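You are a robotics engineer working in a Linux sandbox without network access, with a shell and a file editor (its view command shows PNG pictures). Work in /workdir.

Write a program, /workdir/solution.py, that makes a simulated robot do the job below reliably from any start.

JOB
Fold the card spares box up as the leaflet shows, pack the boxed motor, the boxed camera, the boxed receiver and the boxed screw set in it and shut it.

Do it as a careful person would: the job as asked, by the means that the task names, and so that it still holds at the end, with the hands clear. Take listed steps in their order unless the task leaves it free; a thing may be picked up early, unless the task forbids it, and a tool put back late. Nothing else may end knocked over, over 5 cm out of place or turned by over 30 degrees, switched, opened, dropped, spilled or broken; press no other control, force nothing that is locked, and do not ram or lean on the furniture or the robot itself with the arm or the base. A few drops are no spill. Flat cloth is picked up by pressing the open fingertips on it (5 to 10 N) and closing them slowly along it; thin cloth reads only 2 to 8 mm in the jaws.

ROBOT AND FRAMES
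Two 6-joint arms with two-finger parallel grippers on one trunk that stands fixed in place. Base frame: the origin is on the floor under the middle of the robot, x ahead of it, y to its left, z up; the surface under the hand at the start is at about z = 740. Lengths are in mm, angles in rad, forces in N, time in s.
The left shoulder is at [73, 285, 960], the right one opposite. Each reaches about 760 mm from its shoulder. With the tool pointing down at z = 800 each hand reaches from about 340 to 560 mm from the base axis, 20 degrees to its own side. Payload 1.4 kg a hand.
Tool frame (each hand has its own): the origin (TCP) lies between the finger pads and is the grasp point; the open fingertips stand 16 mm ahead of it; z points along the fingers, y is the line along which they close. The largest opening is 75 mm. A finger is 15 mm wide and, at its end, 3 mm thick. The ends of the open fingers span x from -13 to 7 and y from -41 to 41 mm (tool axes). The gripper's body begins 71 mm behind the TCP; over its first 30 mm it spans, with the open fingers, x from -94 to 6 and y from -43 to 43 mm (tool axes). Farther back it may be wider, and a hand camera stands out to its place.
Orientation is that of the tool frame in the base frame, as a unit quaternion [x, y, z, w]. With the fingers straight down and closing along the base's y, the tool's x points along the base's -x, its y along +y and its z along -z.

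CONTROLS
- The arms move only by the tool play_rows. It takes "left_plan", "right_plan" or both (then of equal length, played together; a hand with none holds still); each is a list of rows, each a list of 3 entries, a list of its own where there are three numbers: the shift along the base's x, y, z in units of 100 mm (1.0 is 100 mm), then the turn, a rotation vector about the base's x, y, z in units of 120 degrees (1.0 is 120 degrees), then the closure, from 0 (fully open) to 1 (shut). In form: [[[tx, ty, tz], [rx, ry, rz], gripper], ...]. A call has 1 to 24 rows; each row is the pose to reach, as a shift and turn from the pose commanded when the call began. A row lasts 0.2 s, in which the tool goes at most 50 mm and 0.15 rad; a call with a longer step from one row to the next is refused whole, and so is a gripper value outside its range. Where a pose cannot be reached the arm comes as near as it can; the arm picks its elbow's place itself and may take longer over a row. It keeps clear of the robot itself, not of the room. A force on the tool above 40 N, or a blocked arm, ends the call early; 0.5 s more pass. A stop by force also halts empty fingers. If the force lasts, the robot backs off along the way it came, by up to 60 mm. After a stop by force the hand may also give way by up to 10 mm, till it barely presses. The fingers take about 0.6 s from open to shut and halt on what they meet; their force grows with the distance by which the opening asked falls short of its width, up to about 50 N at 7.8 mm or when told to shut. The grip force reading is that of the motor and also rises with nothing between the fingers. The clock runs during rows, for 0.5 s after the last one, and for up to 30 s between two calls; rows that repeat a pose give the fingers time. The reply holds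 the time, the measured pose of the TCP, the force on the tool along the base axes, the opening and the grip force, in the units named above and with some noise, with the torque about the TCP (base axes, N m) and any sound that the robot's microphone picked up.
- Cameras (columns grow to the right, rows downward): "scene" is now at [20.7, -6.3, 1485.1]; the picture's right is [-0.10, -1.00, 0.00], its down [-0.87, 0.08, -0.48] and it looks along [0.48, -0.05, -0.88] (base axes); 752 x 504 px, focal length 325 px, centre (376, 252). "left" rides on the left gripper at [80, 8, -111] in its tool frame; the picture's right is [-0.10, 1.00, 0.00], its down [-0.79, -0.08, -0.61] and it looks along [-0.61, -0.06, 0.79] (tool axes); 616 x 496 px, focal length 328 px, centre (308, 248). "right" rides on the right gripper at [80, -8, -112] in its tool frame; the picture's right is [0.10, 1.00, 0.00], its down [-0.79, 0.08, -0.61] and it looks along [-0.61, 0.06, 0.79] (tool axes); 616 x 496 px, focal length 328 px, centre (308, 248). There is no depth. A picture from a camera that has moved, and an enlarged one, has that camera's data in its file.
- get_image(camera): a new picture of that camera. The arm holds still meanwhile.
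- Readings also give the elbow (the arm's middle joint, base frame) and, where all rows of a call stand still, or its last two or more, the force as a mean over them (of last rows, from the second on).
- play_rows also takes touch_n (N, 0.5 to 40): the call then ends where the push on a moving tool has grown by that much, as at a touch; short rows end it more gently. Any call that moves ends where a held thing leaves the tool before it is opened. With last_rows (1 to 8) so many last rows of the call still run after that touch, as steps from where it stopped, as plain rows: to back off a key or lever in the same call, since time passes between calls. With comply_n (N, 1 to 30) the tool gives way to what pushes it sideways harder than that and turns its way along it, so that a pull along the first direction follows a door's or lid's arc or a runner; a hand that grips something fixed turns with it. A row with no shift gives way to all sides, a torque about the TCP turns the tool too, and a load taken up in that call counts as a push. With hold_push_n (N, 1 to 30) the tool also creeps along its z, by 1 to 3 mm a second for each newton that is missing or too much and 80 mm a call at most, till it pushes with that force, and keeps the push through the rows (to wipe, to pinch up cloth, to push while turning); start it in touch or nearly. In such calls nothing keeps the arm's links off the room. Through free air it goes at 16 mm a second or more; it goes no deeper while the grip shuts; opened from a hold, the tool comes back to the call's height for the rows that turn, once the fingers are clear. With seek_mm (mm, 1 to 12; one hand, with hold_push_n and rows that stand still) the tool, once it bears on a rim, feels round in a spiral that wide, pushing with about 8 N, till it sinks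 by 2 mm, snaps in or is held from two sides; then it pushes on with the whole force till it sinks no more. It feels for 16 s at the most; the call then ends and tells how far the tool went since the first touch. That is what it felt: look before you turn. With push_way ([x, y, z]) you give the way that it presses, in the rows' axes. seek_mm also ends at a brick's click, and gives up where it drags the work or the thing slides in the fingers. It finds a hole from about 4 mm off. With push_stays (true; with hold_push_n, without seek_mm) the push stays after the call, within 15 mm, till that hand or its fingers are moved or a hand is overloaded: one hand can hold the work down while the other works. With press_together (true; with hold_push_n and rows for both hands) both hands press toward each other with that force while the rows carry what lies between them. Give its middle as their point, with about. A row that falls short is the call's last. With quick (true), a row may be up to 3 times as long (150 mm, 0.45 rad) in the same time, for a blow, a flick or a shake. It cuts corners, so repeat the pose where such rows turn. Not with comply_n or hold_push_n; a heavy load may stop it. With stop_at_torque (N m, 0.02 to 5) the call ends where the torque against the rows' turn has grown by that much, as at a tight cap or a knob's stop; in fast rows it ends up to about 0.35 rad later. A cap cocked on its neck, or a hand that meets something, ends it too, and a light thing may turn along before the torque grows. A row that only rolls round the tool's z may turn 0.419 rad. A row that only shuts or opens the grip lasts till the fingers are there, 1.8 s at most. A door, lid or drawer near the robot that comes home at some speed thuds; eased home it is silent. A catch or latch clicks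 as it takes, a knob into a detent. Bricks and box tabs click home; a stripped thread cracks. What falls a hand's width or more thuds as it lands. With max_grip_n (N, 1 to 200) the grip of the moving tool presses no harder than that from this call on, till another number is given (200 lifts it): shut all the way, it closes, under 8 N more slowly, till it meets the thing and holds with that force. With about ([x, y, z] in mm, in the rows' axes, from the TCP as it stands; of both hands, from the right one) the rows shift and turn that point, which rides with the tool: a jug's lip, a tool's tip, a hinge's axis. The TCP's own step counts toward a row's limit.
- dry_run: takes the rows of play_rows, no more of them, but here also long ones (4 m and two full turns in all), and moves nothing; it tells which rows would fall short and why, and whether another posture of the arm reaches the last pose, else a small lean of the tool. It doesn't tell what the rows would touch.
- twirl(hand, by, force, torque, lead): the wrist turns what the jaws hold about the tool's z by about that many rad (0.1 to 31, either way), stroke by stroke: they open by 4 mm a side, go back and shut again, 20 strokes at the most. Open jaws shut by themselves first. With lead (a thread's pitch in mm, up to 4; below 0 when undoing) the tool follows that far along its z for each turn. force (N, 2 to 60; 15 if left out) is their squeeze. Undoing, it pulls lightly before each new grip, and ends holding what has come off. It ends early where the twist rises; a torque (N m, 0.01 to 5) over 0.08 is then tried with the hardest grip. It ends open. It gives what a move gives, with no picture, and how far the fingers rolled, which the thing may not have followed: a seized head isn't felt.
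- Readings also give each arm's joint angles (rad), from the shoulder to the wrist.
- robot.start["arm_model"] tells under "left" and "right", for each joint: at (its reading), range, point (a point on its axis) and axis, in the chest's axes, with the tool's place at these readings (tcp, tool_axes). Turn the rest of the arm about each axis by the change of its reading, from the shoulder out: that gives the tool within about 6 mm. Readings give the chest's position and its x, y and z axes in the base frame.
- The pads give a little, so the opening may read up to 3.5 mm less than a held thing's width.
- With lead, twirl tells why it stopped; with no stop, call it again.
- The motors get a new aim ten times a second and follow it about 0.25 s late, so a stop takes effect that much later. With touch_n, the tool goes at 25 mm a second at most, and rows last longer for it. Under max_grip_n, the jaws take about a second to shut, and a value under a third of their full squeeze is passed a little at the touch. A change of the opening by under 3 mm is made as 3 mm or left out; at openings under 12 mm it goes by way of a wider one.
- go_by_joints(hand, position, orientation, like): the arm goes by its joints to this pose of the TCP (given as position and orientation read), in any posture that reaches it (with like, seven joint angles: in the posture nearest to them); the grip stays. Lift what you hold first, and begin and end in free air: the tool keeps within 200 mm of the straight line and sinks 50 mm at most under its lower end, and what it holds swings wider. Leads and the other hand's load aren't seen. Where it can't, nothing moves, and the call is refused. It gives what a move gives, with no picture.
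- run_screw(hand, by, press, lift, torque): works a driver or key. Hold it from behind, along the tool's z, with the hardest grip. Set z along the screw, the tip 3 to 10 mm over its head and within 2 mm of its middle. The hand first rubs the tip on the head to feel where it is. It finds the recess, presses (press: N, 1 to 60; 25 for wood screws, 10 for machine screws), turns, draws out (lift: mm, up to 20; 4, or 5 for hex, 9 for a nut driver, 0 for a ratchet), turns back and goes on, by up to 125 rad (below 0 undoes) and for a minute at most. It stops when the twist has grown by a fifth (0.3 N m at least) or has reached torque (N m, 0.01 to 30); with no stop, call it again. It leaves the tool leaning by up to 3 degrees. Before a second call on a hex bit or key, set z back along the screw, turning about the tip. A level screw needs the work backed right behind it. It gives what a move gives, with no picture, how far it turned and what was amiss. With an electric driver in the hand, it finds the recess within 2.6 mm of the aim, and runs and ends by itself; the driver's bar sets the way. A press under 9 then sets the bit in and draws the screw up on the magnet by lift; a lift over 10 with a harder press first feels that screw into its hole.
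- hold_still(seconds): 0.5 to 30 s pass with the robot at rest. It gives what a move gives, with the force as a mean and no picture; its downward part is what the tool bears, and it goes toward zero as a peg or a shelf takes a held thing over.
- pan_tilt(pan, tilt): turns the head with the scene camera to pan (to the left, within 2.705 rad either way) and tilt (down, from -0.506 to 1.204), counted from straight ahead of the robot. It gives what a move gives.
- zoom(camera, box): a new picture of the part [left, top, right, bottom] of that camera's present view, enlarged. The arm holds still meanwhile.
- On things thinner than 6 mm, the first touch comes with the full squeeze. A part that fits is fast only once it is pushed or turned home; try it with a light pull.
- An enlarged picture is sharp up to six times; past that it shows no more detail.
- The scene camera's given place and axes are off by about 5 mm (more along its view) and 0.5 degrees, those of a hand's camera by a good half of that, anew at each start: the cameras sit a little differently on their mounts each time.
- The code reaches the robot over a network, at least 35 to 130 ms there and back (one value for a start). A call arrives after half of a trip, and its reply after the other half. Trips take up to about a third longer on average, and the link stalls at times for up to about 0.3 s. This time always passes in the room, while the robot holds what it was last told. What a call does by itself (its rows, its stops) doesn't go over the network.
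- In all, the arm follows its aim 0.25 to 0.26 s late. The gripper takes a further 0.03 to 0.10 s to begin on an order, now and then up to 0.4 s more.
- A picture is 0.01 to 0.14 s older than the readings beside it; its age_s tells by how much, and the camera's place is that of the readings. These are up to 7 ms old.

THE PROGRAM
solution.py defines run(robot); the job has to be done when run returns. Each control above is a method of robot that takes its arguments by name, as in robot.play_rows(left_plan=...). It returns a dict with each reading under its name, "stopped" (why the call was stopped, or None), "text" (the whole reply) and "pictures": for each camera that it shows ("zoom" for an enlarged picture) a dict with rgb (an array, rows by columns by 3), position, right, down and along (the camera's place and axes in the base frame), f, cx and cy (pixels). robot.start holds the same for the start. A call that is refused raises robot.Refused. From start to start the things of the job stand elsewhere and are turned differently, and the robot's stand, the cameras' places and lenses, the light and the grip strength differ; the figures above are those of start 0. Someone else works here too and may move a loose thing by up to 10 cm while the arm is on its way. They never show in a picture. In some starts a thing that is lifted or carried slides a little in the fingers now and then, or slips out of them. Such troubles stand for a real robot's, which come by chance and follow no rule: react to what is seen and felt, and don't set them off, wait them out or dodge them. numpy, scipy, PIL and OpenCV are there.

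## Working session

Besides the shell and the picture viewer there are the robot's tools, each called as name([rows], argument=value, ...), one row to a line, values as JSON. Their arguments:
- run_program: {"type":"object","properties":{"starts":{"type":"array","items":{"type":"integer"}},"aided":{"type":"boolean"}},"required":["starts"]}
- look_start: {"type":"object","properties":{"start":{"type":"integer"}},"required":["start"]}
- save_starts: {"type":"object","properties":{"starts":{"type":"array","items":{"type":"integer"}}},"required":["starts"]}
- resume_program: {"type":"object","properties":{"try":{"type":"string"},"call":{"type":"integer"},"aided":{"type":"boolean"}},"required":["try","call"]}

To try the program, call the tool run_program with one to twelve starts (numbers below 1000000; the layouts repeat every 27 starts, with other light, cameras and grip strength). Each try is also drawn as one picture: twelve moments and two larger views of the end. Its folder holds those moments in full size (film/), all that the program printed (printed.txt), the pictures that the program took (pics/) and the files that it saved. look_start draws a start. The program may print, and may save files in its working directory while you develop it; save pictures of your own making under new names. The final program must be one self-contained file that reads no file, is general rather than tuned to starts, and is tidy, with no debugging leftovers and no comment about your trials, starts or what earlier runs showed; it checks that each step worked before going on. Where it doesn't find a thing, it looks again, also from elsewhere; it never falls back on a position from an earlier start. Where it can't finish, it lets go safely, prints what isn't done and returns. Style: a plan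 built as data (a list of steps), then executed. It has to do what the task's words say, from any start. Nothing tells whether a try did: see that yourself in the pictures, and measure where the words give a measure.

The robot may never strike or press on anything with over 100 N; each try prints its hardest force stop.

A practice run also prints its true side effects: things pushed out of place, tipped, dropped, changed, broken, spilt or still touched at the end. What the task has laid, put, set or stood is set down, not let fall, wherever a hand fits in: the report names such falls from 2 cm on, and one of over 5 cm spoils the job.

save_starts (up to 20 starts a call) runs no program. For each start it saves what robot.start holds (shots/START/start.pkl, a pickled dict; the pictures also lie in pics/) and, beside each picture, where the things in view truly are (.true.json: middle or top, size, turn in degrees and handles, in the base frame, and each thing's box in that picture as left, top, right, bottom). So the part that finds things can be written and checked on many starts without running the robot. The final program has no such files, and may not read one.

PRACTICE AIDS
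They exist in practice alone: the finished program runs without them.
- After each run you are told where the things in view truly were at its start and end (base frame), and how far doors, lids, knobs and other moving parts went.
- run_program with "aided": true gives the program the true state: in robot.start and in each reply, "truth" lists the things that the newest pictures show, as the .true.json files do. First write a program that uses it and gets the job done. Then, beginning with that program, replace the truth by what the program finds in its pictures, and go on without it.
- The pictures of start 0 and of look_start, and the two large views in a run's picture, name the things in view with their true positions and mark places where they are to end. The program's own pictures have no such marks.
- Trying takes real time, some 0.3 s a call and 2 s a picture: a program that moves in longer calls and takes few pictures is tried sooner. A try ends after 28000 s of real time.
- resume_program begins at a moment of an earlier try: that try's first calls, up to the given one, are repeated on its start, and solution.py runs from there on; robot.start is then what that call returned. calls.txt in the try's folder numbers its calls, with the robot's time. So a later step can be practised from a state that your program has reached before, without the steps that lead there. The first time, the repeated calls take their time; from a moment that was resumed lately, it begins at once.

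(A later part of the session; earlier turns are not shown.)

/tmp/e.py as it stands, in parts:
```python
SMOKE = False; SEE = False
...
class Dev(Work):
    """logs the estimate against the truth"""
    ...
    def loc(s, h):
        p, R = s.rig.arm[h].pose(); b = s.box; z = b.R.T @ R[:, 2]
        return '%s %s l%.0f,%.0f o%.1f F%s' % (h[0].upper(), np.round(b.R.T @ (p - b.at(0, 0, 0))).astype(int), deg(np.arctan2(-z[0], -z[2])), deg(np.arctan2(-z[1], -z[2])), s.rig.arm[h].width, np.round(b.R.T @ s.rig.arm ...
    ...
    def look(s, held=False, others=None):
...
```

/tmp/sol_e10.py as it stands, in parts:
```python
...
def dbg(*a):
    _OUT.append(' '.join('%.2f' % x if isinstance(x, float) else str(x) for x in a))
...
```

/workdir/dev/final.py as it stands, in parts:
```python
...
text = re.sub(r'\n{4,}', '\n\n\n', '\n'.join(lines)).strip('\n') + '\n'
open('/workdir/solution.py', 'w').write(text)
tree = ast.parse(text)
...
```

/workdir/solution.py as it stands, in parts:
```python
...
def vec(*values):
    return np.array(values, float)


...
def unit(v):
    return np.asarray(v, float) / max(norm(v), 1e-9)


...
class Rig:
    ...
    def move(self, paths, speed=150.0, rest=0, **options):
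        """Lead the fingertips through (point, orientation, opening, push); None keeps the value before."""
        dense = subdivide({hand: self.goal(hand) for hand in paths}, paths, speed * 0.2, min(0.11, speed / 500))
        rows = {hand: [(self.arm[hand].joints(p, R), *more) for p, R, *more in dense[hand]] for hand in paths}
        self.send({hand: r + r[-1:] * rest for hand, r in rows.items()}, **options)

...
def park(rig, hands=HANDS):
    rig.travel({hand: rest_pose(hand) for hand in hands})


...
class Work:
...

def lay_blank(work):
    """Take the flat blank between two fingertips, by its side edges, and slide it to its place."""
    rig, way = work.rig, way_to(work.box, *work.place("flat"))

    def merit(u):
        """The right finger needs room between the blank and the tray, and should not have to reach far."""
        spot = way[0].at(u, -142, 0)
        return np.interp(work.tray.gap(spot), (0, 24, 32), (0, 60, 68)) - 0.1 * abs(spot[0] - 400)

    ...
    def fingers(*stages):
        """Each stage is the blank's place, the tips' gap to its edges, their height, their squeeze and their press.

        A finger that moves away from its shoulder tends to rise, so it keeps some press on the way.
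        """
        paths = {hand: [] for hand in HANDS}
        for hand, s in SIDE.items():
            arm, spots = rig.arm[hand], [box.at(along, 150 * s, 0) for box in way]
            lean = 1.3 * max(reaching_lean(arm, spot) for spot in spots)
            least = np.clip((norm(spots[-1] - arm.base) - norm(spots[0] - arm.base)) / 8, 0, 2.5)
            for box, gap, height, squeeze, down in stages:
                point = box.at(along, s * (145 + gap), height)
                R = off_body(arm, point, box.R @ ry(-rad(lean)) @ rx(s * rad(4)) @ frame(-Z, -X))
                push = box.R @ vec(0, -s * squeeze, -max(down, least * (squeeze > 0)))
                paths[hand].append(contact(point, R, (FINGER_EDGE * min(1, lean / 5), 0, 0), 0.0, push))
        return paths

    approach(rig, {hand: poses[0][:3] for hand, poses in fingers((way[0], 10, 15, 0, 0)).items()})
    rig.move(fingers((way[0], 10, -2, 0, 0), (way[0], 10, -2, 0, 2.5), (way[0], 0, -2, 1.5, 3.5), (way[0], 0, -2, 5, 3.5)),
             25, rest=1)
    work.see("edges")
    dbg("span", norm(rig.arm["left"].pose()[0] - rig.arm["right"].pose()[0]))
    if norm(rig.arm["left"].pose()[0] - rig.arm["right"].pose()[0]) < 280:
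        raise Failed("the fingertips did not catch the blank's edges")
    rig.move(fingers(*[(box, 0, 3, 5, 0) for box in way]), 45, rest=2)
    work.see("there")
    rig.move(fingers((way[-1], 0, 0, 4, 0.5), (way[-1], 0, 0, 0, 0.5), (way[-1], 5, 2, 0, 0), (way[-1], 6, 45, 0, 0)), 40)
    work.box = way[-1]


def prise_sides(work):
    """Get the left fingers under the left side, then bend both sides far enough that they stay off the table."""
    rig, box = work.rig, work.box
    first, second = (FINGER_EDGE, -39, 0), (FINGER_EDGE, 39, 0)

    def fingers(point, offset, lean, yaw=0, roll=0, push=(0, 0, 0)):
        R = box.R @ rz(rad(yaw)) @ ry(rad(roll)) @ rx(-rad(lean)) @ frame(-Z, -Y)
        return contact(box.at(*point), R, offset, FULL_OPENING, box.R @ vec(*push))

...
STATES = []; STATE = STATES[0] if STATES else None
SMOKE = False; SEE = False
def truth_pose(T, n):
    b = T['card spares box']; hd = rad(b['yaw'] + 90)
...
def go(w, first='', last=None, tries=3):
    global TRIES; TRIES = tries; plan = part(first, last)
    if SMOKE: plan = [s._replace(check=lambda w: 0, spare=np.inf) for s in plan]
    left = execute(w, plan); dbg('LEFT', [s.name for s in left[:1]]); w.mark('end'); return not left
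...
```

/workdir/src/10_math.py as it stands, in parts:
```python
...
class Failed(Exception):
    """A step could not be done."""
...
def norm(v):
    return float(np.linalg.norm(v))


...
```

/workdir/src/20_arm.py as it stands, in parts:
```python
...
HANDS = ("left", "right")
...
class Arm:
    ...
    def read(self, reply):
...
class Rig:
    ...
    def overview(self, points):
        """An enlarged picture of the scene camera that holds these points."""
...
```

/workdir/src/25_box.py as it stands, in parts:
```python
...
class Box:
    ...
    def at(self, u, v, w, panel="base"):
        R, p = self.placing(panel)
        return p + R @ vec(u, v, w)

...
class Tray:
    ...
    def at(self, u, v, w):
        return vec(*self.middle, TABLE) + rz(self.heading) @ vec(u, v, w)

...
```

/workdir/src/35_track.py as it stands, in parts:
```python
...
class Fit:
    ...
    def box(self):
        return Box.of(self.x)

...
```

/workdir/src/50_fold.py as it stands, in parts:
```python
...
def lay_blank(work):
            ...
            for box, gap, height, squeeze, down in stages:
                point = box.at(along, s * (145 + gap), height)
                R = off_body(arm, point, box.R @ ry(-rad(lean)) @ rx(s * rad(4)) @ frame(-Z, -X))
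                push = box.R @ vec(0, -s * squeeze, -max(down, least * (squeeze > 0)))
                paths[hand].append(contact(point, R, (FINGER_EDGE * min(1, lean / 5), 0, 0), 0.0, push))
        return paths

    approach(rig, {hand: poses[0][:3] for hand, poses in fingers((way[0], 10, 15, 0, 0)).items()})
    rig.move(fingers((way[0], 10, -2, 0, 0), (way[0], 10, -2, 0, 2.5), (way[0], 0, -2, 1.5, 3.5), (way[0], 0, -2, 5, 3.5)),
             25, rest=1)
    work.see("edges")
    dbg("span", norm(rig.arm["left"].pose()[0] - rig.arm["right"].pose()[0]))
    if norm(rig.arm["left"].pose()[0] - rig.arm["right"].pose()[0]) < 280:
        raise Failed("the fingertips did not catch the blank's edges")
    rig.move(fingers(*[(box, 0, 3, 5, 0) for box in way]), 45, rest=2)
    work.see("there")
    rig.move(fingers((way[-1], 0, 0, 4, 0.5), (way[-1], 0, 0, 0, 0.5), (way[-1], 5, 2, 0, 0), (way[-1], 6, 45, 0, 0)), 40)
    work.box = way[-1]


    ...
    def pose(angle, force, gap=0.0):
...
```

run_program(starts=[285,277], aided=true)

```text
start 285: the program ran to its end; ended at 107 s after 58 calls; force stops 0; side effects: none; picture: runs/090_start285/film.png
truly, at the start (base frame, mm): card spares box middle [432.0, 197.0, 741.0], turned -103.0 degrees; boxed motor middle [334.0, -89.0, 759.0], turned -89.0 degrees; card spares box inside top [434.0, 197.0, 743.0], turned -103.0 degrees; boxed camera middle [342.0, -178.0, 758.0], turned -81.0 degrees; boxed receiver middle [425.0, -82.0, 754.0], turned -88.0 degrees; boxed screw set middle [434.0, -172.0, 755.0], turned -81.0 degrees; order tray middle [384.0, -130.0, 745.0], turned -85.0 degrees; card spares box wall top middle [310.0, 226.0, 741.0], turned to -0.0 degrees (shut 90.0, open 0.0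); card spares box inner wall middle [285.0, 231.0, 741.0], turned to 0.0 degrees (shut 90.0, open 0.0); card spares box right front ear middle [306.0, 104.0, 741.0], turned to -0.0 degrees (shut 90.0, open 0.0); card spares box front wall middle [335.0, 220.0, 741.0], turned to -0.0 degrees (shut 90.0, open 0.0); card spares box right side middle [405.0, 81.0, 741.0], turned to 0.0 degrees (shut 90.0, open 0.0); card spares box left front ear middle [360.0, 336.0, 741.0], turned to -0.0 degrees (shut 90.0, open 0.0); card spares box left side middle [459.0, 313.0, 741.0], turned to 0.0 degrees (shut 90.0, open 0.0); card spares box right back ear middle [501.0, 59.0, 741.0], turned to 0.0 degrees (shut 90.0, open 0.0); card spares box back wall middle [529.0, 175.0, 741.0], turned to -0.0 degrees (shut 90.0, open 0.0)
truly, at the end (base frame, mm): card spares box middle [400.0, 151.0, 742.0], turned -99.0 degrees; boxed motor middle [334.0, -89.0, 759.0], turned -89.0 degrees; card spares box inside top [402.0, 151.0, 743.0], turned -99.0 degrees; boxed camera middle [342.0, -178.0, 758.0], turned -81.0 degrees; boxed receiver middle [425.0, -82.0, 754.0], turned -88.0 degrees; boxed screw set middle [434.0, -172.0, 755.0], turned -81.0 degrees; card spares box left front ear middle [318.0, 285.0, 742.0], turned to 0.0 degrees (shut 90.0, open 0.0); card spares box left side middle [419.0, 269.0, 742.0], turned to -0.0 degrees (shut 90.0, open 0.0); card spares box wall top middle [277.0, 171.0, 742.0], turned to 0.0 degrees (shut 90.0, open 0.0); card spares box inner wall middle [251.0, 175.0, 742.0], turned to -0.0 degrees (shut 90.0, open 0.0); card spares box front wall middle [302.0, 167.0, 742.0], turned to 0.0 degrees (shut 90.0, open 0.0); order tray middle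 [384.0, -130.0, 745.0], turned -85.0 degrees; card spares box left back ear middle [516.0, 253.0, 742.0], turned to 0.0 degrees (shut 90.0, open 0.0); card spares box back wall middle [498.0, 136.0, 742.0], turned to -0.0 degrees (shut 90.0, open 0.0); card spares box right front ear middle [281.0, 50.0, 742.0], turned to 0.0 degrees (shut 90.0, open 0.0); landing pad middle [607.0, -263.0, 764.0], its own corners [[616.0, -269.0, 741.0], [533.0, -175.0, 750.0], [596.0, -212.0, 830.0], [711.0, -377.0, 741.0]], 19% lying open
truly, parts that move: card spares box wall top turns from 90 (shut) to 0 (open) degrees: -0 at the start, -0 to -0 on the way, 0 at the end; card spares box inner wall turns from 90 (shut) to 0 (open) degrees: 0 at the start, 0 to 0 on the way, -0 at the end; card spares box right front ear turns from 90 (shut) to 0 (open) degrees: -0 at the start, -0 to -0 on the way, 0 at the end; card spares box front wall turns from 90 (shut) to 0 (open) degrees: -0 at the start, -0 to -0 on the way, 0 at the end; card spares box right side turns from 90 (shut) to 0 (open) degrees: 0 at the start, 0 to 0.1 on the way, -0 at the end; card spares box left front ear turns from 90 (shut) to 0 (open) degrees: -0 at the start, -0 to -0 on the way, 0 at the end; card spares box left side turns from 90 (shut) to 0 (open) degrees: 0 at the start, 0 to 0 on the way, -0 at the end; card spares box right back ear turns from 90 (shut) to 0 (open) degrees: 0 at the start, 0 to 0 on the way, 0 at the end

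start 277: the program ran to its end; ended at 107 s after 58 calls; force stops 0; side effects: none; picture: runs/090_start277/film.png
truly, at the start (base frame, mm): card spares box middle [456.0, 159.0, 741.0], turned -121.0 degrees; boxed motor middle [351.0, -80.0, 759.0], turned -91.0 degrees; card spares box inside top [457.0, 158.0, 743.0], turned -121.0 degrees; boxed camera middle [355.0, -170.0, 758.0], turned -84.0 degrees; boxed receiver middle [443.0, -78.0, 754.0], turned -91.0 degrees; boxed screw set middle [447.0, -168.0, 755.0], turned -84.0 degrees; card spares box right front ear middle [307.0, 111.0, 741.0], turned to -0.0 degrees (shut 90.0, open 0.0); card spares box front wall middle [371.0, 211.0, 741.0], turned to -0.0 degrees (shut 90.0, open 0.0); card spares box right side middle [394.0, 57.0, 741.0], turned to 0.0 degrees (shut 90.0, open 0.0); card spares box wall top middle [349.0, 224.0, 741.0], turned to -0.0 degrees (shut 90.0, open 0.0); card spares box inner wall middle [328.0, 238.0, 741.0], turned to 0.0 degrees (shut 90.0, open 0.0); order tray middle [399.0, -124.0, 745.0], turned -88.0 degrees; card spares box right back ear middle [478.0, 6.0, 741.0], turned to 0.0 degrees (shut 90.0, open 0.0); card spares box left front ear middle [431.0, 314.0, 741.0], turned to -0.0 degrees (shut 90.0, open 0.0); card spares box back wall middle [541.0, 107.0, 741.0], turned to -0.0 degrees (shut 90.0, open 0.0); card spares box left side middle [518.0, 261.0, 741.0], turned to 0.0 degrees (shut 90.0, open 0.0)
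truly, at the end (base frame, mm): card spares box middle [401.0, 146.0, 742.0], turned -100.0 degrees; boxed motor middle [351.0, -80.0, 759.0], turned -91.0 degrees; card spares box inside top [403.0, 145.0, 743.0], turned -100.0 degrees; boxed camera middle [355.0, -170.0, 758.0], turned -84.0 degrees; boxed receiver middle [443.0, -78.0, 754.0], turned -91.0 degrees; boxed screw set middle [447.0, -168.0, 755.0], turned -84.0 degrees; card spares box left front ear middle [321.0, 280.0, 742.0], turned to 0.0 degrees (shut 90.0, open 0.0); card spares box left side middle [422.0, 263.0, 742.0], turned to -0.0 degrees (shut 90.0, open 0.0); card spares box wall top middle [278.0, 167.0, 742.0], turned to -0.0 degrees (shut 90.0, open 0.0); card spares box inner wall middle [253.0, 171.0, 742.0], turned to -0.0 degrees (shut 90.0, open 0.0); card spares box front wall middle [303.0, 162.0, 742.0], turned to -0.0 degrees (shut 90.0, open 0.0); order tray middle [399.0, -124.0, 745.0], turned -88.0 degrees; card spares box left back ear middle [519.0, 246.0, 742.0], turned to 0.0 degrees (shut 90.0, open 0.0); landing pad middle [607.0, -263.0, 764.0], its own corners [[616.0, -269.0, 741.0], [533.0, -175.0, 750.0], [596.0, -212.0, 830.0], [711.0, -377.0, 741.0]], 19% lying open; card spares box back wall middle [499.0, 129.0, 742.0], turned to -0.0 degrees (shut 90.0, open 0.0); card spares box right front ear middle [281.0, 46.0, 742.0], turned to 0.0 degrees (shut 90.0, open 0.0)
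truly, parts that move: card spares box right front ear turns from 90 (shut) to 0 (open) degrees: -0 at the start, -0 to -0 on the way, 0 at the end; card spares box front wall turns from 90 (shut) to 0 (open) degrees: -0 at the start, -0 to -0 on the way, -0 at the end; card spares box right side turns from 90 (shut) to 0 (open) degrees: 0 at the start, 0 to 0.1 on the way, -0 at the end; card spares box wall top turns from 90 (shut) to 0 (open) degrees: -0 at the start, -0 to -0 on the way, -0 at the end; card spares box inner wall turns from 90 (shut) to 0 (open) degrees: 0 at the start, 0 to 0 on the way, -0 at the end; card spares box right back ear turns from 90 (shut) to 0 (open) degrees: 0 at the start, 0 to 0 on the way, 0 at the end; card spares box left front ear turns from 90 (shut) to 0 (open) degrees: -0 at the start, -0 to -0 on the way, 0 at the end; card spares box back wall turns from 90 (shut) to 0 (open) degrees: -0 at the start, -0 to -0 on the way, -0 at the end
```

```bash
cd /workdir; cp keep/solution_088_clean.py solution.py; for s in 285 277; do ALL=1 dev/oo 090_start$s | cut -c1-200 | head -24; done
```

```text
left misfit [0.7 0.8 0.8 1. 0.3 1.1 0.6 0.4]
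blank [432. 196.] -12.50 off [ 0. -1.] 0.73 tray [ 387.5 -134.4] [-0.7 -2.8]
22 LOOK 431,195,-12 m0.76 err -1,-0,-0.0 F=-0 top=-0 in=0 B=-0 lid=0 tk=-0 L=0 lfe=-0 lbe=0 lw=1 R=0 rfe=-0 rbe=0 rw=-1
right misfit [1.1 0.7 0.7 0.9 0.8 0.8 0.9 1.1]
40 LOOK 431,195,-12 m0.75 err -1,-0,-0.0 
42 LOOK 431,195,-12 m0.75 err -1,-0,-0.0 
LEFT []
M end
M lay the blank straight 0
 stage 0 l [ -0.9 154.1 0.3] F[0 0 5] r [ 5.9 -154.8 3.8] F[1 0 4]
 stage 1 l [ -0.9 153.3 -0.2] F[-3 0 7] r [ 5.3 -155. 3.4] F[2 2 9]
 stage 2 l [ -0.4 151.7 0.7] F[2 4 4] r [ 4. -154.4 3.7] F[-2 -9 6]
 stage 3 l [ -2.3 151.4 0.1] F[1 9 9] r [ 4.7 -133.6 5.2] F[-2 -8 0]
 . 53 edges L [ -2 151 0] l1,-5 o0.0 F[1 9 9] R [ 5 -134 5] l-17,2 o0.0 F[-2 -8 0]
span 285.14
 . 54 there L [-35 91 2] l1,-6 o0.0 F[ 3 5 -1] R [ -7 -195 4] l-17,2 o0.0 F[3 1 0]
57 LOOK 399,149,-8 m0.77 err -1,-0,-0.0 
LEFT []
M end
left misfit [0.7 0.7 0.6 1. 0.5 1. 0.5 0.4]
blank [450. 163.] -32.50 off [-6. 4.] -1.20 tray [ 388.5 -120.3] [ 1.4 -1.6]
22 LOOK 449,162,-32 m0.68 err -1,-0,-0.1 F=-0 top=-0 in=0 B=0 lid=0 tk=0 L=0 lfe=-0 lbe=0 lw=1 R=0 rfe=-0 rbe=3 rw=-1
right misfit [1.3 0.7 0.8 1. 0.7 1.1 0.6 0.8]
40 LOOK 449,162,-32 m0.69 err -1,-0,-0.1 
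42 LOOK 449,162,-32 m0.69 err -1,-0,-0.1 
LEFT []
M end
M lay the blank straight 0
 stage 0 l [ 36. 154.8 3.4] F[-1 1 5] r [ 36. -152.6 2.9] F[1 0 5]
 stage 1 l [ 35.9 155.1 2.8] F[1 1 7] r [ 35.9 -153. 2.7] F[1 1 9]
 stage 2 l [ 37. 154.4 4. ] F[2 5 4] r [ 33.8 -153. 2.8] F[ 0 -8 6]
 stage 3 l [ 36. 153.8 2.5] F[-1 7 8] r [ 36.4 -130.8 4.3] F[ 0 -8 0]
 . 53 edges L [ 36 154 3] l-17,-5 o0.0 F[-1 7 8] R [ 36 -131 4] l-13,1 o0.0 F[ 0 -8 0]
span 284.60
 . 54 there L [-62 106 4] l-14,-11 o0.0 F[ 1 5 -2] R [ 53 -158 4] l-13,-1 o0.0 F[2 1 1]
57 LOOK 393,150,-10 m0.70 err -1,-1,0.2 
LEFT []
M end
```

```bash
cd /workdir; cat > dev/e15.py <<'EOF'
def experiment(rig, st):
    w = Dev(rig, st)
    for h in HANDS: rig.arm[h].read(rig.robot.start); rig.arm[h].strained = rig.arm[h].q.copy()
    dbg(*(w.loc(h) for h in HANDS), 'span', norm(rig.arm['left'].pose()[0] - rig.arm['right'].pose()[0]))
    if SMOKE: return
    for h in HANDS: rig.look(h)
    rig.overview([w.box.at(-60, 170, 0), w.box.at(60, 110, 0)]); rig.overview([w.box.at(-60, -170, 0), w.box.at(60, -110, 0)])
EOF
export OMP_NUM_THREADS=1 OPENBLAS_NUM_THREADS=1; LAY="0" dev/go dev/e15.py 090_start285 'lay the blank straight 0' 2>&1 | tail -5
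```

```text
resume 090_start285 42
smoke done 43 calls 0 rows
```

resume_program(try="089_start285", call=46, aided=true)

```text
start 285: the program ran to its end; ended at 97 s after 5 calls; force stops 0; side effects: none; picture: runs/091_start285/film.png
truly, at the start (base frame, mm): card spares box middle [432.0, 197.0, 741.0], turned -103.0 degrees; boxed motor middle [334.0, -89.0, 759.0], turned -89.0 degrees; card spares box inside top [434.0, 197.0, 743.0], turned -103.0 degrees; boxed camera middle [342.0, -178.0, 758.0], turned -81.0 degrees; boxed receiver middle [425.0, -82.0, 754.0], turned -88.0 degrees; boxed screw set middle [434.0, -172.0, 755.0], turned -81.0 degrees; order tray middle [384.0, -130.0, 745.0], turned -85.0 degrees; card spares box wall top middle [310.0, 226.0, 741.0], turned to -0.0 degrees (shut 90.0, open 0.0); card spares box inner wall middle [285.0, 231.0, 741.0], turned to 0.0 degrees (shut 90.0, open 0.0); card spares box right front ear middle [306.0, 104.0, 741.0], turned to -0.0 degrees (shut 90.0, open 0.0); card spares box front wall middle [335.0, 220.0, 741.0], turned to -0.0 degrees (shut 90.0, open 0.0); card spares box right side middle [405.0, 81.0, 741.0], turned to 0.0 degrees (shut 90.0, open 0.0); card spares box left front ear middle [360.0, 336.0, 741.0], turned to -0.0 degrees (shut 90.0, open 0.0); card spares box left side middle [459.0, 313.0, 741.0], turned to 0.0 degrees (shut 90.0, open 0.0); card spares box right back ear middle [501.0, 59.0, 741.0], turned to 0.0 degrees (shut 90.0, open 0.0); card spares box back wall middle [529.0, 175.0, 741.0], turned to -0.0 degrees (shut 90.0, open 0.0)
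truly, at the end (base frame, mm): card spares box middle [436.0, 206.0, 742.0], turned -104.0 degrees; boxed motor middle [334.0, -89.0, 759.0], turned -89.0 degrees; card spares box inside top [438.0, 205.0, 743.0], turned -104.0 degrees; boxed receiver middle [425.0, -82.0, 754.0], turned -88.0 degrees; card spares box right side middle [408.0, 90.0, 742.0], turned to -0.0 degrees (shut 90.0, open 0.0); card spares box left side middle [464.0, 321.0, 742.0], turned to -0.0 degrees (shut 90.0, open 0.0); card spares box left front ear middle [365.0, 345.0, 742.0], turned to 0.0 degrees (shut 90.0, open 0.0); card spares box right back ear middle [504.0, 67.0, 742.0], turned to 0.0 degrees (shut 90.0, open 0.0); card spares box right front ear middle [309.0, 114.0, 742.0], turned to 0.0 degrees (shut 90.0, open 0.0); card spares box left back ear middle [560.0, 298.0, 742.0], turned to 0.0 degrees (shut 90.0, open 0.0); card spares box back wall middle [533.0, 182.0, 742.0], turned to -0.0 degrees (shut 90.0, open 0.0); card spares box front wall middle [340.0, 229.0, 742.0], turned to 0.0 degrees (shut 90.0, open 0.0); card spares box wall top middle [315.0, 235.0, 742.0], turned to 0.0 degrees (shut 90.0, open 0.0); card spares box inner wall middle [290.0, 241.0, 742.0], turned to 0.0 degrees (shut 90.0, open 0.0); card spares box right lid wing middle [601.0, 53.0, 742.0], turned to 0.0 degrees (shut 90.0, open 0.0); card spares box left lid wing middle [653.0, 265.0, 742.0], turned to 0.0 degrees (shut 90.0, open 0.0)
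truly, parts that move: card spares box wall top turns from 90 (shut) to 0 (open) degrees: -0 at the start, -0 to -0 on the way, 0 at the end; card spares box inner wall turns from 90 (shut) to 0 (open) degrees: 0 at the start, 0 to 0 on the way, 0 at the end; card spares box right front ear turns from 90 (shut) to 0 (open) degrees: -0 at the start, -0 to -0 on the way, 0 at the end; card spares box front wall turns from 90 (shut) to 0 (open) degrees: -0 at the start, -0 to -0 on the way, 0 at the end; card spares box right side turns from 90 (shut) to 0 (open) degrees: 0 at the start, 0 to 0 on the way, -0 at the end; card spares box left front ear turns from 90 (shut) to 0 (open) degrees: -0 at the start, -0 to -0 on the way, 0 at the end; card spares box left side turns from 90 (shut) to 0 (open) degrees: 0 at the start, 0 to 0 on the way, -0 at the end; card spares box right back ear turns from 90 (shut) to 0 (open) degrees: 0 at the start, 0 to 0 on the way, 0 at the end
```

```bash
cd /workdir; cp keep/solution_088_clean.py solution.py; ALL=1 dev/oo 091_start285 | cut -c1-200 | head; ls runs/091_start285/pics; python3 dev/m.py 091_start285 4 480 1-9
```

```text
L [ -2 150 0] l0,-4 o0.0 F[2 7 9] R [ 5 -103 12] l-18,-4 o0.0 F[-2 -2 1] span 253.41
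060_left.json
060_left.png
062_right.json
062_right.png
063_zoom.json
063_zoom.png
064_zoom.json
064_zoom.png
065_zoom.json
065_zoom.pngTraceback (most recent call last):
  File "/workdir/dev/m.py", line 15, in <module>
    h=int(w*min(i.height/i.width for i in ims))
            ~~~^^^^^^^^^^^^^^^^^^^^^^^^^^^^^^^
ValueError: min() iterable argument is empty
```

View /workdir/pics/m.png

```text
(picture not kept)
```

```bash
cd /workdir
python3 - <<'EOF'
import re
s=open('/workdir/solution.py').read()
a=s.index('def lay_blank(work):'); b=s.index('def prise_sides')
f=s[a:b].replace('def lay_blank(work):','def try_blank(work, k):')
f=f.replace("push = box.R @ vec(0, -s * squeeze, -max(down, least * (squeeze > 0)))",
 "outward = max(0, -s * box.R[:2, 1] @ unit((point - arm.base)[:2]))\n                push = box.R @ vec(0, -s * squeeze, -max(down + k * outward * squeeze * (down > 1), least * (squeeze > 0)))")
i=f.index('    if norm(rig.arm["left"]')
f=f[:i]+'''    dbg('k', k, *('%s %s Fz %.0f' % (h[0], np.round((work.box.R.T @ (rig.arm[h].pose()[0] - work.box.at(0, 0, 0)))[1:], 1), rig.arm[h].force[2]) for h in HANDS), 'span %.0f' % norm(rig.arm['left'].pose()[0] - rig.arm['right'].pose()[0]))
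    rig.move(fingers((way[0], 0, 0, 0, 0.5), (way[0], 12, 2, 0, 0), (way[0], 12, 45, 0, 0)), 40)

'''
open('/workdir/dev/e16.py','w').write('SEE = False\n'+f+'''def experiment(rig, st):
    w = Dev(rig, st); go(w, '', 'find the blank')
    if SMOKE: return
    for k in (0, 0.3, 0.6, 0, 0.3, 0.6):
        try_blank(w, k); park(rig); w.look()
''')
EOF
export OMP_NUM_THREADS=1 OPENBLAS_NUM_THREADS=1; LAY="0" dev/go dev/e16.py 2>&1 | tail -5
```

```text
smoke done 4 calls 19 rows
```

run_program(starts=[285,277,291,270], aided=true)

```text
start 285: the program ran to its end; ended at 190 s after 85 calls; force stops 0; side effects: none; picture: runs/092_start285/film.png
truly, at the start (base frame, mm): card spares box middle [432.0, 197.0, 741.0], turned -103.0 degrees; boxed motor middle [334.0, -89.0, 759.0], turned -89.0 degrees; card spares box inside top [434.0, 197.0, 743.0], turned -103.0 degrees; boxed camera middle [342.0, -178.0, 758.0], turned -81.0 degrees; boxed receiver middle [425.0, -82.0, 754.0], turned -88.0 degrees; boxed screw set middle [434.0, -172.0, 755.0], turned -81.0 degrees; order tray middle [384.0, -130.0, 745.0], turned -85.0 degrees; card spares box wall top middle [310.0, 226.0, 741.0], turned to -0.0 degrees (shut 90.0, open 0.0); card spares box inner wall middle [285.0, 231.0, 741.0], turned to 0.0 degrees (shut 90.0, open 0.0); card spares box right front ear middle [306.0, 104.0, 741.0], turned to -0.0 degrees (shut 90.0, open 0.0); card spares box front wall middle [335.0, 220.0, 741.0], turned to -0.0 degrees (shut 90.0, open 0.0); card spares box right side middle [405.0, 81.0, 741.0], turned to 0.0 degrees (shut 90.0, open 0.0); card spares box left front ear middle [360.0, 336.0, 741.0], turned to -0.0 degrees (shut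 90.0, open 0.0); card spares box left side middle [459.0, 313.0, 741.0], turned to 0.0 degrees (shut 90.0, open 0.0); card spares box right back ear middle [501.0, 59.0, 741.0], turned to 0.0 degrees (shut 90.0, open 0.0); card spares box back wall middle [529.0, 175.0, 741.0], turned to -0.0 degrees (shut 90.0, open 0.0)
truly, at the end (base frame, mm): card spares box middle [447.0, 226.0, 742.0], turned -105.0 degrees; boxed motor middle [334.0, -89.0, 759.0], turned -89.0 degrees; card spares box inside top [448.0, 226.0, 743.0], turned -105.0 degrees; boxed camera middle [342.0, -178.0, 758.0], turned -81.0 degrees; boxed receiver middle [425.0, -82.0, 754.0], turned -88.0 degrees; boxed screw set middle [434.0, -172.0, 755.0], turned -81.0 degrees; card spares box inner wall middle [302.0, 266.0, 742.0], turned to 0.0 degrees (shut 90.0, open 0.0); card spares box left front ear middle [380.0, 368.0, 742.0], turned to 0.0 degrees (shut 90.0, open 0.0); card spares box wall top middle [326.0, 260.0, 742.0], turned to 0.0 degrees (shut 90.0, open 0.0); card spares box front wall middle [351.0, 253.0, 742.0], turned to 0.0 degrees (shut 90.0, open 0.0); card spares box left side middle [478.0, 341.0, 742.0], turned to -0.0 degrees (shut 90.0, open 0.0); card spares box right front ear middle [317.0, 139.0, 742.0], turned to 0.0 degrees (shut 90.0, open 0.0); order tray middle [384.0, -130.0, 745.0], turned -85.0 degrees; card spares box right side middle [415.0, 112.0, 742.0], turned to -0.0 degrees (shut 90.0, open 0.0); card spares box left back ear middle [573.0, 315.0, 742.0], turned to 0.0 degrees (shut 90.0, open 0.0); card spares box back wall middle [542.0, 200.0, 742.0], turned to -0.0 degrees (shut 90.0, open 0.0)
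truly, parts that move: card spares box wall top turns from 90 (shut) to 0 (open) degrees: -0 at the start, -0 to -0 on the way, 0 at the end; card spares box inner wall turns from 90 (shut) to 0 (open) degrees: 0 at the start, 0 to 0 on the way, 0 at the end; card spares box right front ear turns from 90 (shut) to 0 (open) degrees: -0 at the start, -0 to -0 on the way, 0 at the end; card spares box front wall turns from 90 (shut) to 0 (open) degrees: -0 at the start, -0 to -0 on the way, 0 at the end; card spares box right side turns from 90 (shut) to 0 (open) degrees: 0 at the start, -0.1 to 0.1 on the way, -0 at the end; card spares box left front ear turns from 90 (shut) to 0 (open) degrees: -0 at the start, -0 to -0 on the way, 0 at the end; card spares box left side turns from 90 (shut) to 0 (open) degrees: 0 at the start, 0 to 0 on the way, -0 at the end; card spares box right back ear turns from 90 (shut) to 0 (open) degrees: 0 at the start, 0 to 0 on the way, 0 at the end

start 277: the program ran to its end; ended at 186 s after 85 calls; force stops 0; side effects: none; picture: runs/092_start277/film.png
truly, at the start (base frame, mm): card spares box middle [456.0, 159.0, 741.0], turned -121.0 degrees; boxed motor middle [351.0, -80.0, 759.0], turned -91.0 degrees; card spares box inside top [457.0, 158.0, 743.0], turned -121.0 degrees; boxed camera middle [355.0, -170.0, 758.0], turned -84.0 degrees; boxed receiver middle [443.0, -78.0, 754.0], turned -91.0 degrees; boxed screw set middle [447.0, -168.0, 755.0], turned -84.0 degrees; card spares box right front ear middle [307.0, 111.0, 741.0], turned to -0.0 degrees (shut 90.0, open 0.0); card spares box front wall middle [371.0, 211.0, 741.0], turned to -0.0 degrees (shut 90.0, open 0.0); card spares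 box right side middle [394.0, 57.0, 741.0], turned to 0.0 degrees (shut 90.0, open 0.0); card spares box wall top middle [349.0, 224.0, 741.0], turned to -0.0 degrees (shut 90.0, open 0.0); card spares box inner wall middle [328.0, 238.0, 741.0], turned to 0.0 degrees (shut 90.0, open 0.0); order tray middle [399.0, -124.0, 745.0], turned -88.0 degrees; card spares box right back ear middle [478.0, 6.0, 741.0], turned to 0.0 degrees (shut 90.0, open 0.0); card spares box left front ear middle [431.0, 314.0, 741.0], turned to -0.0 degrees (shut 90.0, open 0.0); card spares box back wall middle [541.0, 107.0, 741.0], turned to -0.0 degrees (shut 90.0, open 0.0); card spares box left side middle [518.0, 261.0, 741.0], turned to 0.0 degrees (shut 90.0, open 0.0)
truly, at the end (base frame, mm): card spares box middle [476.0, 183.0, 742.0], turned -122.0 degrees; boxed motor middle [351.0, -80.0, 759.0], turned -91.0 degrees; card spares box inside top [477.0, 182.0, 743.0], turned -122.0 degrees; boxed camera middle [355.0, -170.0, 758.0], turned -84.0 degrees; boxed receiver middle [443.0, -78.0, 754.0], turned -91.0 degrees; boxed screw set middle [447.0, -168.0, 755.0], turned -84.0 degrees; card spares box inner wall middle [348.0, 263.0, 742.0], turned to 0.0 degrees (shut 90.0, open 0.0); card spares box wall top middle [370.0, 250.0, 742.0], turned to 0.0 degrees (shut 90.0, open 0.0); card spares box front wall middle [392.0, 236.0, 742.0], turned to 0.0 degrees (shut 90.0, open 0.0); card spares box left front ear middle [453.0, 338.0, 742.0], turned to 0.0 degrees (shut 90.0, open 0.0); card spares box right front ear middle [326.0, 136.0, 742.0], turned to 0.0 degrees (shut 90.0, open 0.0); order tray middle [399.0, -124.0, 745.0], turned -88.0 degrees; card spares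 box left side middle [539.0, 284.0, 742.0], turned to -0.0 degrees (shut 90.0, open 0.0); card spares box right side middle [413.0, 82.0, 742.0], turned to -0.2 degrees (shut 90.0, open 0.0); landing pad middle [607.0, -263.0, 764.0], its own corners [[616.0, -269.0, 741.0], [533.0, -175.0, 750.0], [596.0, -212.0, 830.0], [711.0, -377.0, 741.0]], 19% lying open; card spares box back wall middle [560.0, 130.0, 742.0], turned to -0.0 degrees (shut 90.0, open 0.0)
truly, parts that move: card spares box right front ear turns from 90 (shut) to 0 (open) degrees: -0 at the start, -0 to -0 on the way, 0 at the end; card spares box front wall turns from 90 (shut) to 0 (open) degrees: -0 at the start, -0 to -0 on the way, 0 at the end; card spares box right side turns from 90 (shut) to 0 (open) degrees: 0 at the start, -0.2 to 0.2 on the way, -0.2 at the end; card spares box wall top turns from 90 (shut) to 0 (open) degrees: -0 at the start, -0 to -0 on the way, 0 at the end; card spares box inner wall turns from 90 (shut) to 0 (open) degrees: 0 at the start, 0 to 0 on the way, 0 at the end; card spares box right back ear turns from 90 (shut) to 0 (open) degrees: 0 at the start, 0 to 0.3 on the way, 0.3 at the end; card spares box left front ear turns from 90 (shut) to 0 (open) degrees: -0 at the start, -0 to -0 on the way, 0 at the end; card spares box back wall turns from 90 (shut) to 0 (open) degrees: -0 at the start, -0 to -0 on the way, -0 at the end

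start 291: the program ran to its end; ended at 184 s after 85 calls; force stops 0; side effects: none; picture: runs/092_start291/film.png
truly, at the start (base frame, mm): card spares box middle [414.0, 203.0, 741.0], turned -99.0 degrees; boxed motor middle [284.0, -38.0, 759.0], turned -101.0 degrees; card spares box inside top [416.0, 202.0, 743.0], turned -99.0 degrees; boxed camera middle [273.0, -127.0, 758.0], turned -93.0 degrees; boxed receiver middle [375.0, -51.0, 754.0], turned -101.0 degrees; boxed screw set middle [364.0, -141.0, 755.0], turned -93.0 degrees; card spares box front wall middle [316.0, 218.0, 741.0], turned to -0.0 degrees (shut 90.0, open 0.0); card spares box right front ear middle [294.0, 101.0, 741.0], turned to -0.0 degrees (shut 90.0, open 0.0); card spares box wall top middle [290.0, 223.0, 741.0], turned to -0.0 degrees (shut 90.0, open 0.0); card spares box right side middle [395.0, 85.0, 741.0], turned to 0.0 degrees (shut 90.0, open 0.0); card spares box inner wall middle [265.0, 227.0, 741.0], turned to 0.0 degrees (shut 90.0, open 0.0); card spares box back wall middle [512.0, 187.0, 741.0], turned to -0.0 degrees (shut 90.0, open 0.0); card spares box right back ear middle [492.0, 69.0, 741.0], turned to 0.0 degrees (shut 90.0, open 0.0); card spares box left front ear middle [333.0, 336.0, 741.0], turned to -0.0 degrees (shut 90.0, open 0.0); order tray middle [324.0, -89.0, 745.0], turned -97.0 degrees; card spares box left side middle [433.0, 320.0, 741.0], turned to 0.0 degrees (shut 90.0, open 0.0)
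truly, at the end (base frame, mm): card spares box middle [416.0, 241.0, 742.0], turned -102.0 degrees; boxed motor middle [284.0, -38.0, 759.0], turned -101.0 degrees; card spares box inside top [418.0, 241.0, 743.0], turned -102.0 degrees; boxed camera middle [273.0, -127.0, 758.0], turned -93.0 degrees; boxed receiver middle [375.0, -51.0, 754.0], turned -101.0 degrees; boxed screw set middle [364.0, -141.0, 755.0], turned -93.0 degrees; card spares box left front ear middle [341.0, 378.0, 742.0], turned to 0.0 degrees (shut 90.0, open 0.0); card spares box wall top middle [294.0, 266.0, 742.0], turned to -0.0 degrees (shut 90.0, open 0.0); card spares box inner wall middle [269.0, 272.0, 742.0], turned to -0.0 degrees (shut 90.0, open 0.0); card spares box front wall middle [319.0, 261.0, 742.0], turned to 0.0 degrees (shut 90.0, open 0.0); card spares box left side middle [440.0, 358.0, 742.0], turned to -0.0 degrees (shut 90.0, open 0.0); card spares box right front ear middle [292.0, 145.0, 742.0], turned to 0.0 degrees (shut 90.0, open 0.0); card spares box right side middle [392.0, 124.0, 742.0], turned to -0.0 degrees (shut 90.0, open 0.0); card spares box left back ear middle [537.0, 337.0, 742.0], turned to 0.0 degrees (shut 90.0, open 0.0); landing pad middle [557.0, -263.0, 764.0], its own corners [[566.0, -269.0, 741.0], [483.0, -175.0, 750.0], [546.0, -212.0, 830.0], [661.0, -377.0, 741.0]], 19% lying open; card spares box back wall middle [513.0, 221.0, 742.0], turned to -0.0 degrees (shut 90.0, open 0.0)
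truly, parts that move: card spares box front wall turns from 90 (shut) to 0 (open) degrees: -0 at the start, -0 to -0 on the way, 0 at the end; card spares box right front ear turns from 90 (shut) to 0 (open) degrees: -0 at the start, -0 to -0 on the way, 0 at the end; card spares box wall top turns from 90 (shut) to 0 (open) degrees: -0 at the start, -0 to -0 on the way, -0 at the end; card spares box right side turns from 90 (shut) to 0 (open) degrees: 0 at the start, 0 to 0.1 on the way, -0 at the end; card spares box inner wall turns from 90 (shut) to 0 (open) degrees: 0 at the start, 0 to 0 on the way, -0 at the end; card spares box back wall turns from 90 (shut) to 0 (open) degrees: -0 at the start, -0 to -0 on the way, -0 at the end; card spares box right back ear turns from 90 (shut) to 0 (open) degrees: 0 at the start, 0 to 0 on the way, 0 at the end; card spares box left front ear turns from 90 (shut) to 0 (open) degrees: -0 at the start, -0 to -0 on the way, 0 at the end

start 270: the program ran to its end; ended at 174 s after 85 calls; force stops 0; side effects: none; picture: runs/092_start270/film.png
truly, at the start (base frame, mm): card spares box middle [415.0, 50.0, 741.0], turned -67.0 degrees; boxed motor middle [338.0, -191.0, 759.0], turned -84.0 degrees; card spares box inside top [416.0, 50.0, 743.0], turned -67.0 degrees; boxed camera middle [354.0, -279.0, 758.0], turned -76.0 degrees; boxed receiver middle [429.0, -176.0, 754.0], turned -83.0 degrees; boxed screw set middle [445.0, -265.0, 755.0], turned -76.0 degrees; order tray middle [392.0, -228.0, 745.0], turned -80.0 degrees; card spares box wall top middle [300.0, 0.0, 741.0], turned to -0.0 degrees (shut 90.0, open 0.0); card spares box inner wall middle [277.0, -10.0, 741.0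], turned to 0.0 degrees (shut 90.0, open 0.0); card spares box front wall middle [324.0, 10.0, 741.0], turned to -0.0 degrees (shut 90.0, open 0.0); card spares box left front ear middle [274.0, 119.0, 741.0], turned to -0.0 degrees (shut 90.0, open 0.0); card spares box left side middle [368.0, 159.0, 741.0], turned to 0.0 degrees (shut 90.0, open 0.0); card spares box right front ear middle [368.0, -100.0, 741.0], turned to -0.0 degrees (shut 90.0, open 0.0); landing pad middle [607.0, -363.0, 764.0], its own corners [[616.0, -369.0, 741.0], [533.0, -275.0, 750.0], [596.0, -312.0, 830.0], [711.0, -477.0, 741.0]], 19% lying open; card spares box right side middle [462.0, -60.0, 741.0], turned to 0.0 degrees (shut 90.0, open 0.0); card spares box back wall middle [506.0, 89.0, 741.0], turned to -0.0 degrees (shut 90.0, open 0.0)
truly, at the end (base frame, mm): card spares box middle [426.0, 35.0, 742.0], turned -68.0 degrees; boxed motor middle [339.0, -197.0, 759.0], turned -83.0 degrees; card spares box inside top [428.0, 35.0, 743.0], turned -68.0 degrees; boxed camera middle [355.0, -286.0, 758.0], turned -76.0 degrees; boxed receiver middle [429.0, -182.0, 754.0], turned -83.0 degrees; boxed screw set middle [446.0, -271.0, 755.0], turned -75.0 degrees; order tray middle [392.0, -235.0, 745.0], turned -79.0 degrees; card spares box left side middle [381.0, 145.0, 742.0], turned to -0.0 degrees (shut 90.0, open 0.0); card spares box left back ear middle [473.0, 182.0, 742.0], turned to 0.0 degrees (shut 90.0, open 0.0); card spares box left front ear middle [287.0, 107.0, 742.0], turned to 0.0 degrees (shut 90.0, open 0.0); card spares box right front ear middle [376.0, -114.0, 742.0], turned to 0.1 degrees (shut 90.0, open 0.0); landing pad middle [607.0, -363.0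, 764.0], its own corners [[616.0, -369.0, 741.0], [533.0, -275.0, 750.0], [596.0, -312.0, 830.0], [711.0, -477.0, 741.0]], 19% lying open; card spares box left lid wing middle [567.0, 209.0, 742.0], turned to 0.0 degrees (shut 90.0, open 0.0); card spares box right side middle [471.0, -76.0, 742.0], turned to -0.0 degrees (shut 90.0, open 0.0); card spares box inner wall middle [286.0, -22.0, 742.0], turned to 0.0 degrees (shut 90.0, open 0.0); card spares box wall top middle [310.0, -12.0, 742.0], turned to 0.0 degrees (shut 90.0, open 0.0)
truly, parts that move: card spares box wall top turns from 90 (shut) to 0 (open) degrees: -0 at the start, -0 to -0 on the way, 0 at the end; card spares box inner wall turns from 90 (shut) to 0 (open) degrees: 0 at the start, 0 to 0 on the way, 0 at the end; card spares box front wall turns from 90 (shut) to 0 (open) degrees: -0 at the start, -0 to -0 on the way, 0 at the end; card spares box left front ear turns from 90 (shut) to 0 (open) degrees: -0 at the start, -0 to -0 on the way, 0 at the end; card spares box left side turns from 90 (shut) to 0 (open) degrees: 0 at the start, 0 to 0.3 on the way, -0 at the end; card spares box right front ear turns from 90 (shut) to 0 (open) degrees: -0 at the start, -0 to 0.1 on the way, 0.1 at the end; card spares box right side turns from 90 (shut) to 0 (open) degrees: 0 at the start, 0 to 0 on the way, -0 at the end; card spares box back wall turns from 90 (shut) to 0 (open) degrees: -0 at the start, -0 to -0 on the way, -0 at the end
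```

```bash
cd /workdir; cp keep/solution_088_clean.py solution.py; for s in 285 277 291 270; do echo $s; ALL=1 dev/oo 092_start$s | grep "^k" | cut -c1-120; done
```

```text
285
k 0 l [151.4 0.2] Fz 8 r [-104.8 9.5] Fz -1 span 256
k 0.30 l [153.2 0.5] Fz 8 r [-132. 4.6] Fz 4 span 285
k 0.60 l [149.3 0.5] Fz 7 r [-154.7 3.8] Fz 9 span 304
k 0 l [151.8 0.5] Fz 9 r [-132.8 6.3] Fz 1 span 285
k 0.30 l [152.6 0.3] Fz 7 r [-133. 4.4] Fz 4 span 286
k 0.60 l [152.2 0.5] Fz 8 r [-152. 3.8] Fz 9 span 304
277
k 0 l [153.1 2.3] Fz 8 r [-131.1 4.9] Fz 1 span 284
k 0.30 l [152.5 2.5] Fz 9 r [-132.2 4.4] Fz 1 span 285
k 0.60 l [152.7 2. ] Fz 9 r [-154.2 3.4] Fz 9 span 307
k 0 l [153.7 2.5] Fz 9 r [-101.2 11.5] Fz -0 span 255
k 0.30 l [154.4 2.4] Fz 9 r [-151.8 4. ] Fz 6 span 306
k 0.60 l [153.3 2.5] Fz 10 r [-155.9 3.4] Fz 9 span 309
291
k 0 l [154.4 1.4] Fz 10 r [-134. 4.9] Fz -1 span 288
k 0.30 l [153.4 1.5] Fz 8 r [-134.6 3.3] Fz 1 span 288
k 0.60 l [154.3 1.6] Fz 9 r [-156.6 2.2] Fz 10 span 311
k 0 l [153.6 1.8] Fz 7 r [-134.5 4.2] Fz -0 span 288
k 0.30 l [153.8 1.7] Fz 8 r [-134.6 4. ] Fz 3 span 288
k 0.60 l [153.8 1.6] Fz 9 r [-156.3 2.8] Fz 9 span 310
270
k 0 l [130.8 3.1] Fz -1 r [-152.9 1.6] Fz 6 span 284
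k 0.30 l [143.9 1.2] Fz 6 r [-141.9 1.6] Fz 6 span 286
k 0.60 l [152.6 0.3] Fz 8 r [-148. 1.4] Fz 7 span 301
k 0 l [142.1 1.4] Fz 4 r [-148.7 2.1] Fz 6 span 291
k 0.30 l [154.8 1.2] Fz 7 r [-150.1 2.3] Fz 6 span 305
k 0.60 l [154.9 0.4] Fz 8 r [-151.2 1.9] Fz 8 span 306
```

```bash
cd /workdir; grep -n "did not catch" -B6 -A6 src/50_fold.py; python3 - <<'EOF'
p='/workdir/src/50_fold.py'; s=open(p).read()
a=s.index('    rig.move(fingers((way[0], 10, -2, 0, 0)'); b=s.index('        raise Failed("the fingertips did not catch')
print(s[a:b])
EOF
```

```text
130-    approach(rig, {hand: poses[0][:3] for hand, poses in fingers((way[0], 10, 15, 0, 0)).items()})
131-    rig.move(fingers((way[0], 10, -2, 0, 0), (way[0], 10, -2, 0, 2.5), (way[0], 0, -2, 1.5, 3.5), (way[0], 0, -2, 5, 3.5)),
132-             25, rest=1)
133-    work.see("edges")
134-    dbg("span", norm(rig.arm["left"].pose()[0] - rig.arm["right"].pose()[0]))
135-    if norm(rig.arm["left"].pose()[0] - rig.arm["right"].pose()[0]) < 280:
136:        raise Failed("the fingertips did not catch the blank's edges")
137-    rig.move(fingers(*[(box, 0, 3, 5, 0) for box in way]), 45, rest=2)
138-    work.see("there")
139-    rig.move(fingers((way[-1], 0, 0, 4, 0.5), (way[-1], 0, 0, 0, 0.5), (way[-1], 5, 2, 0, 0), (way[-1], 6, 45, 0, 0)), 40)
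140-    work.box = way[-1]
141-
142-
    rig.move(fingers((way[0], 10, -2, 0, 0), (way[0], 10, -2, 0, 2.5), (way[0], 0, -2, 1.5, 3.5), (way[0], 0, -2, 5, 3.5)),
             25, rest=1)
    work.see("edges")
    dbg("span", norm(rig.arm["left"].pose()[0] - rig.arm["right"].pose()[0]))
    if norm(rig.arm["left"].pose()[0] - rig.arm["right"].pose()[0]) < 280:
```

```bash
cd /workdir; python3 - <<'EOF'
s=open('/workdir/keep/solution_088_clean.py').read()
a=s.index('def lay_blank(work):'); b=s.index('def prise_sides')
f=s[a:b].replace('def lay_blank(work):','def try_blank(work, k, stages):')
i=f.index('    rig.move(fingers((way[0], 10, -2, 0, 0)')
f=f[:i]+'''    span = lambda: norm(rig.arm['left'].pose()[0] - rig.arm['right'].pose()[0])
    rig.move(fingers((way[0], 10, -2, 0, 0), (way[0], 10, -2, 0, 2.5), (way[0], 0, -2, 1.5, 3.5)), 25)
    seen = []
    for squeeze, press in stages:
        rig.move(fingers((way[0], 0, -2, squeeze, press)), 25, rest=1); seen.append(int(span()))
        if span() < 294: break
    dbg('k', k, *('%s %s Fz %.0f' % (h[0], np.round((work.box.R.T @ (rig.arm[h].pose()[0] - work.box.at(0, 0, 0)))[1:], 1), rig.arm[h].force[2]) for h in HANDS), str(seen))
    rig.move(fingers((way[0], 0, 0, 0, 0.5), (way[0], 12, 2, 0, 0), (way[0], 12, 45, 0, 0)), 40)

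'''
open('/workdir/dev/e16.py','w').write('SEE = False\n'+f+'''def experiment(rig, st):
    w = Dev(rig, st); go(w, '', 'find the blank')
    if SMOKE: return
    V = dict(A=[(5, p) for p in (5.5, 4.8, 4.1, 3.4, 2.7)], B=[(q, 5) for q in (4, 4.7, 5.4, 6.1, 6.8, 7.5)], C=[(q, 4) for q in (3, 3.7, 4.4, 5.1, 5.8, 6.5)])
    for k in 'ABCABC':
        try_blank(w, k, V[k]); park(rig); w.look()
''')
EOF
export OMP_NUM_THREADS=1 OPENBLAS_NUM_THREADS=1; LAY="0" dev/go dev/e16.py 2>&1 | tail -5
```

```text
smoke done 4 calls 19 rows
```

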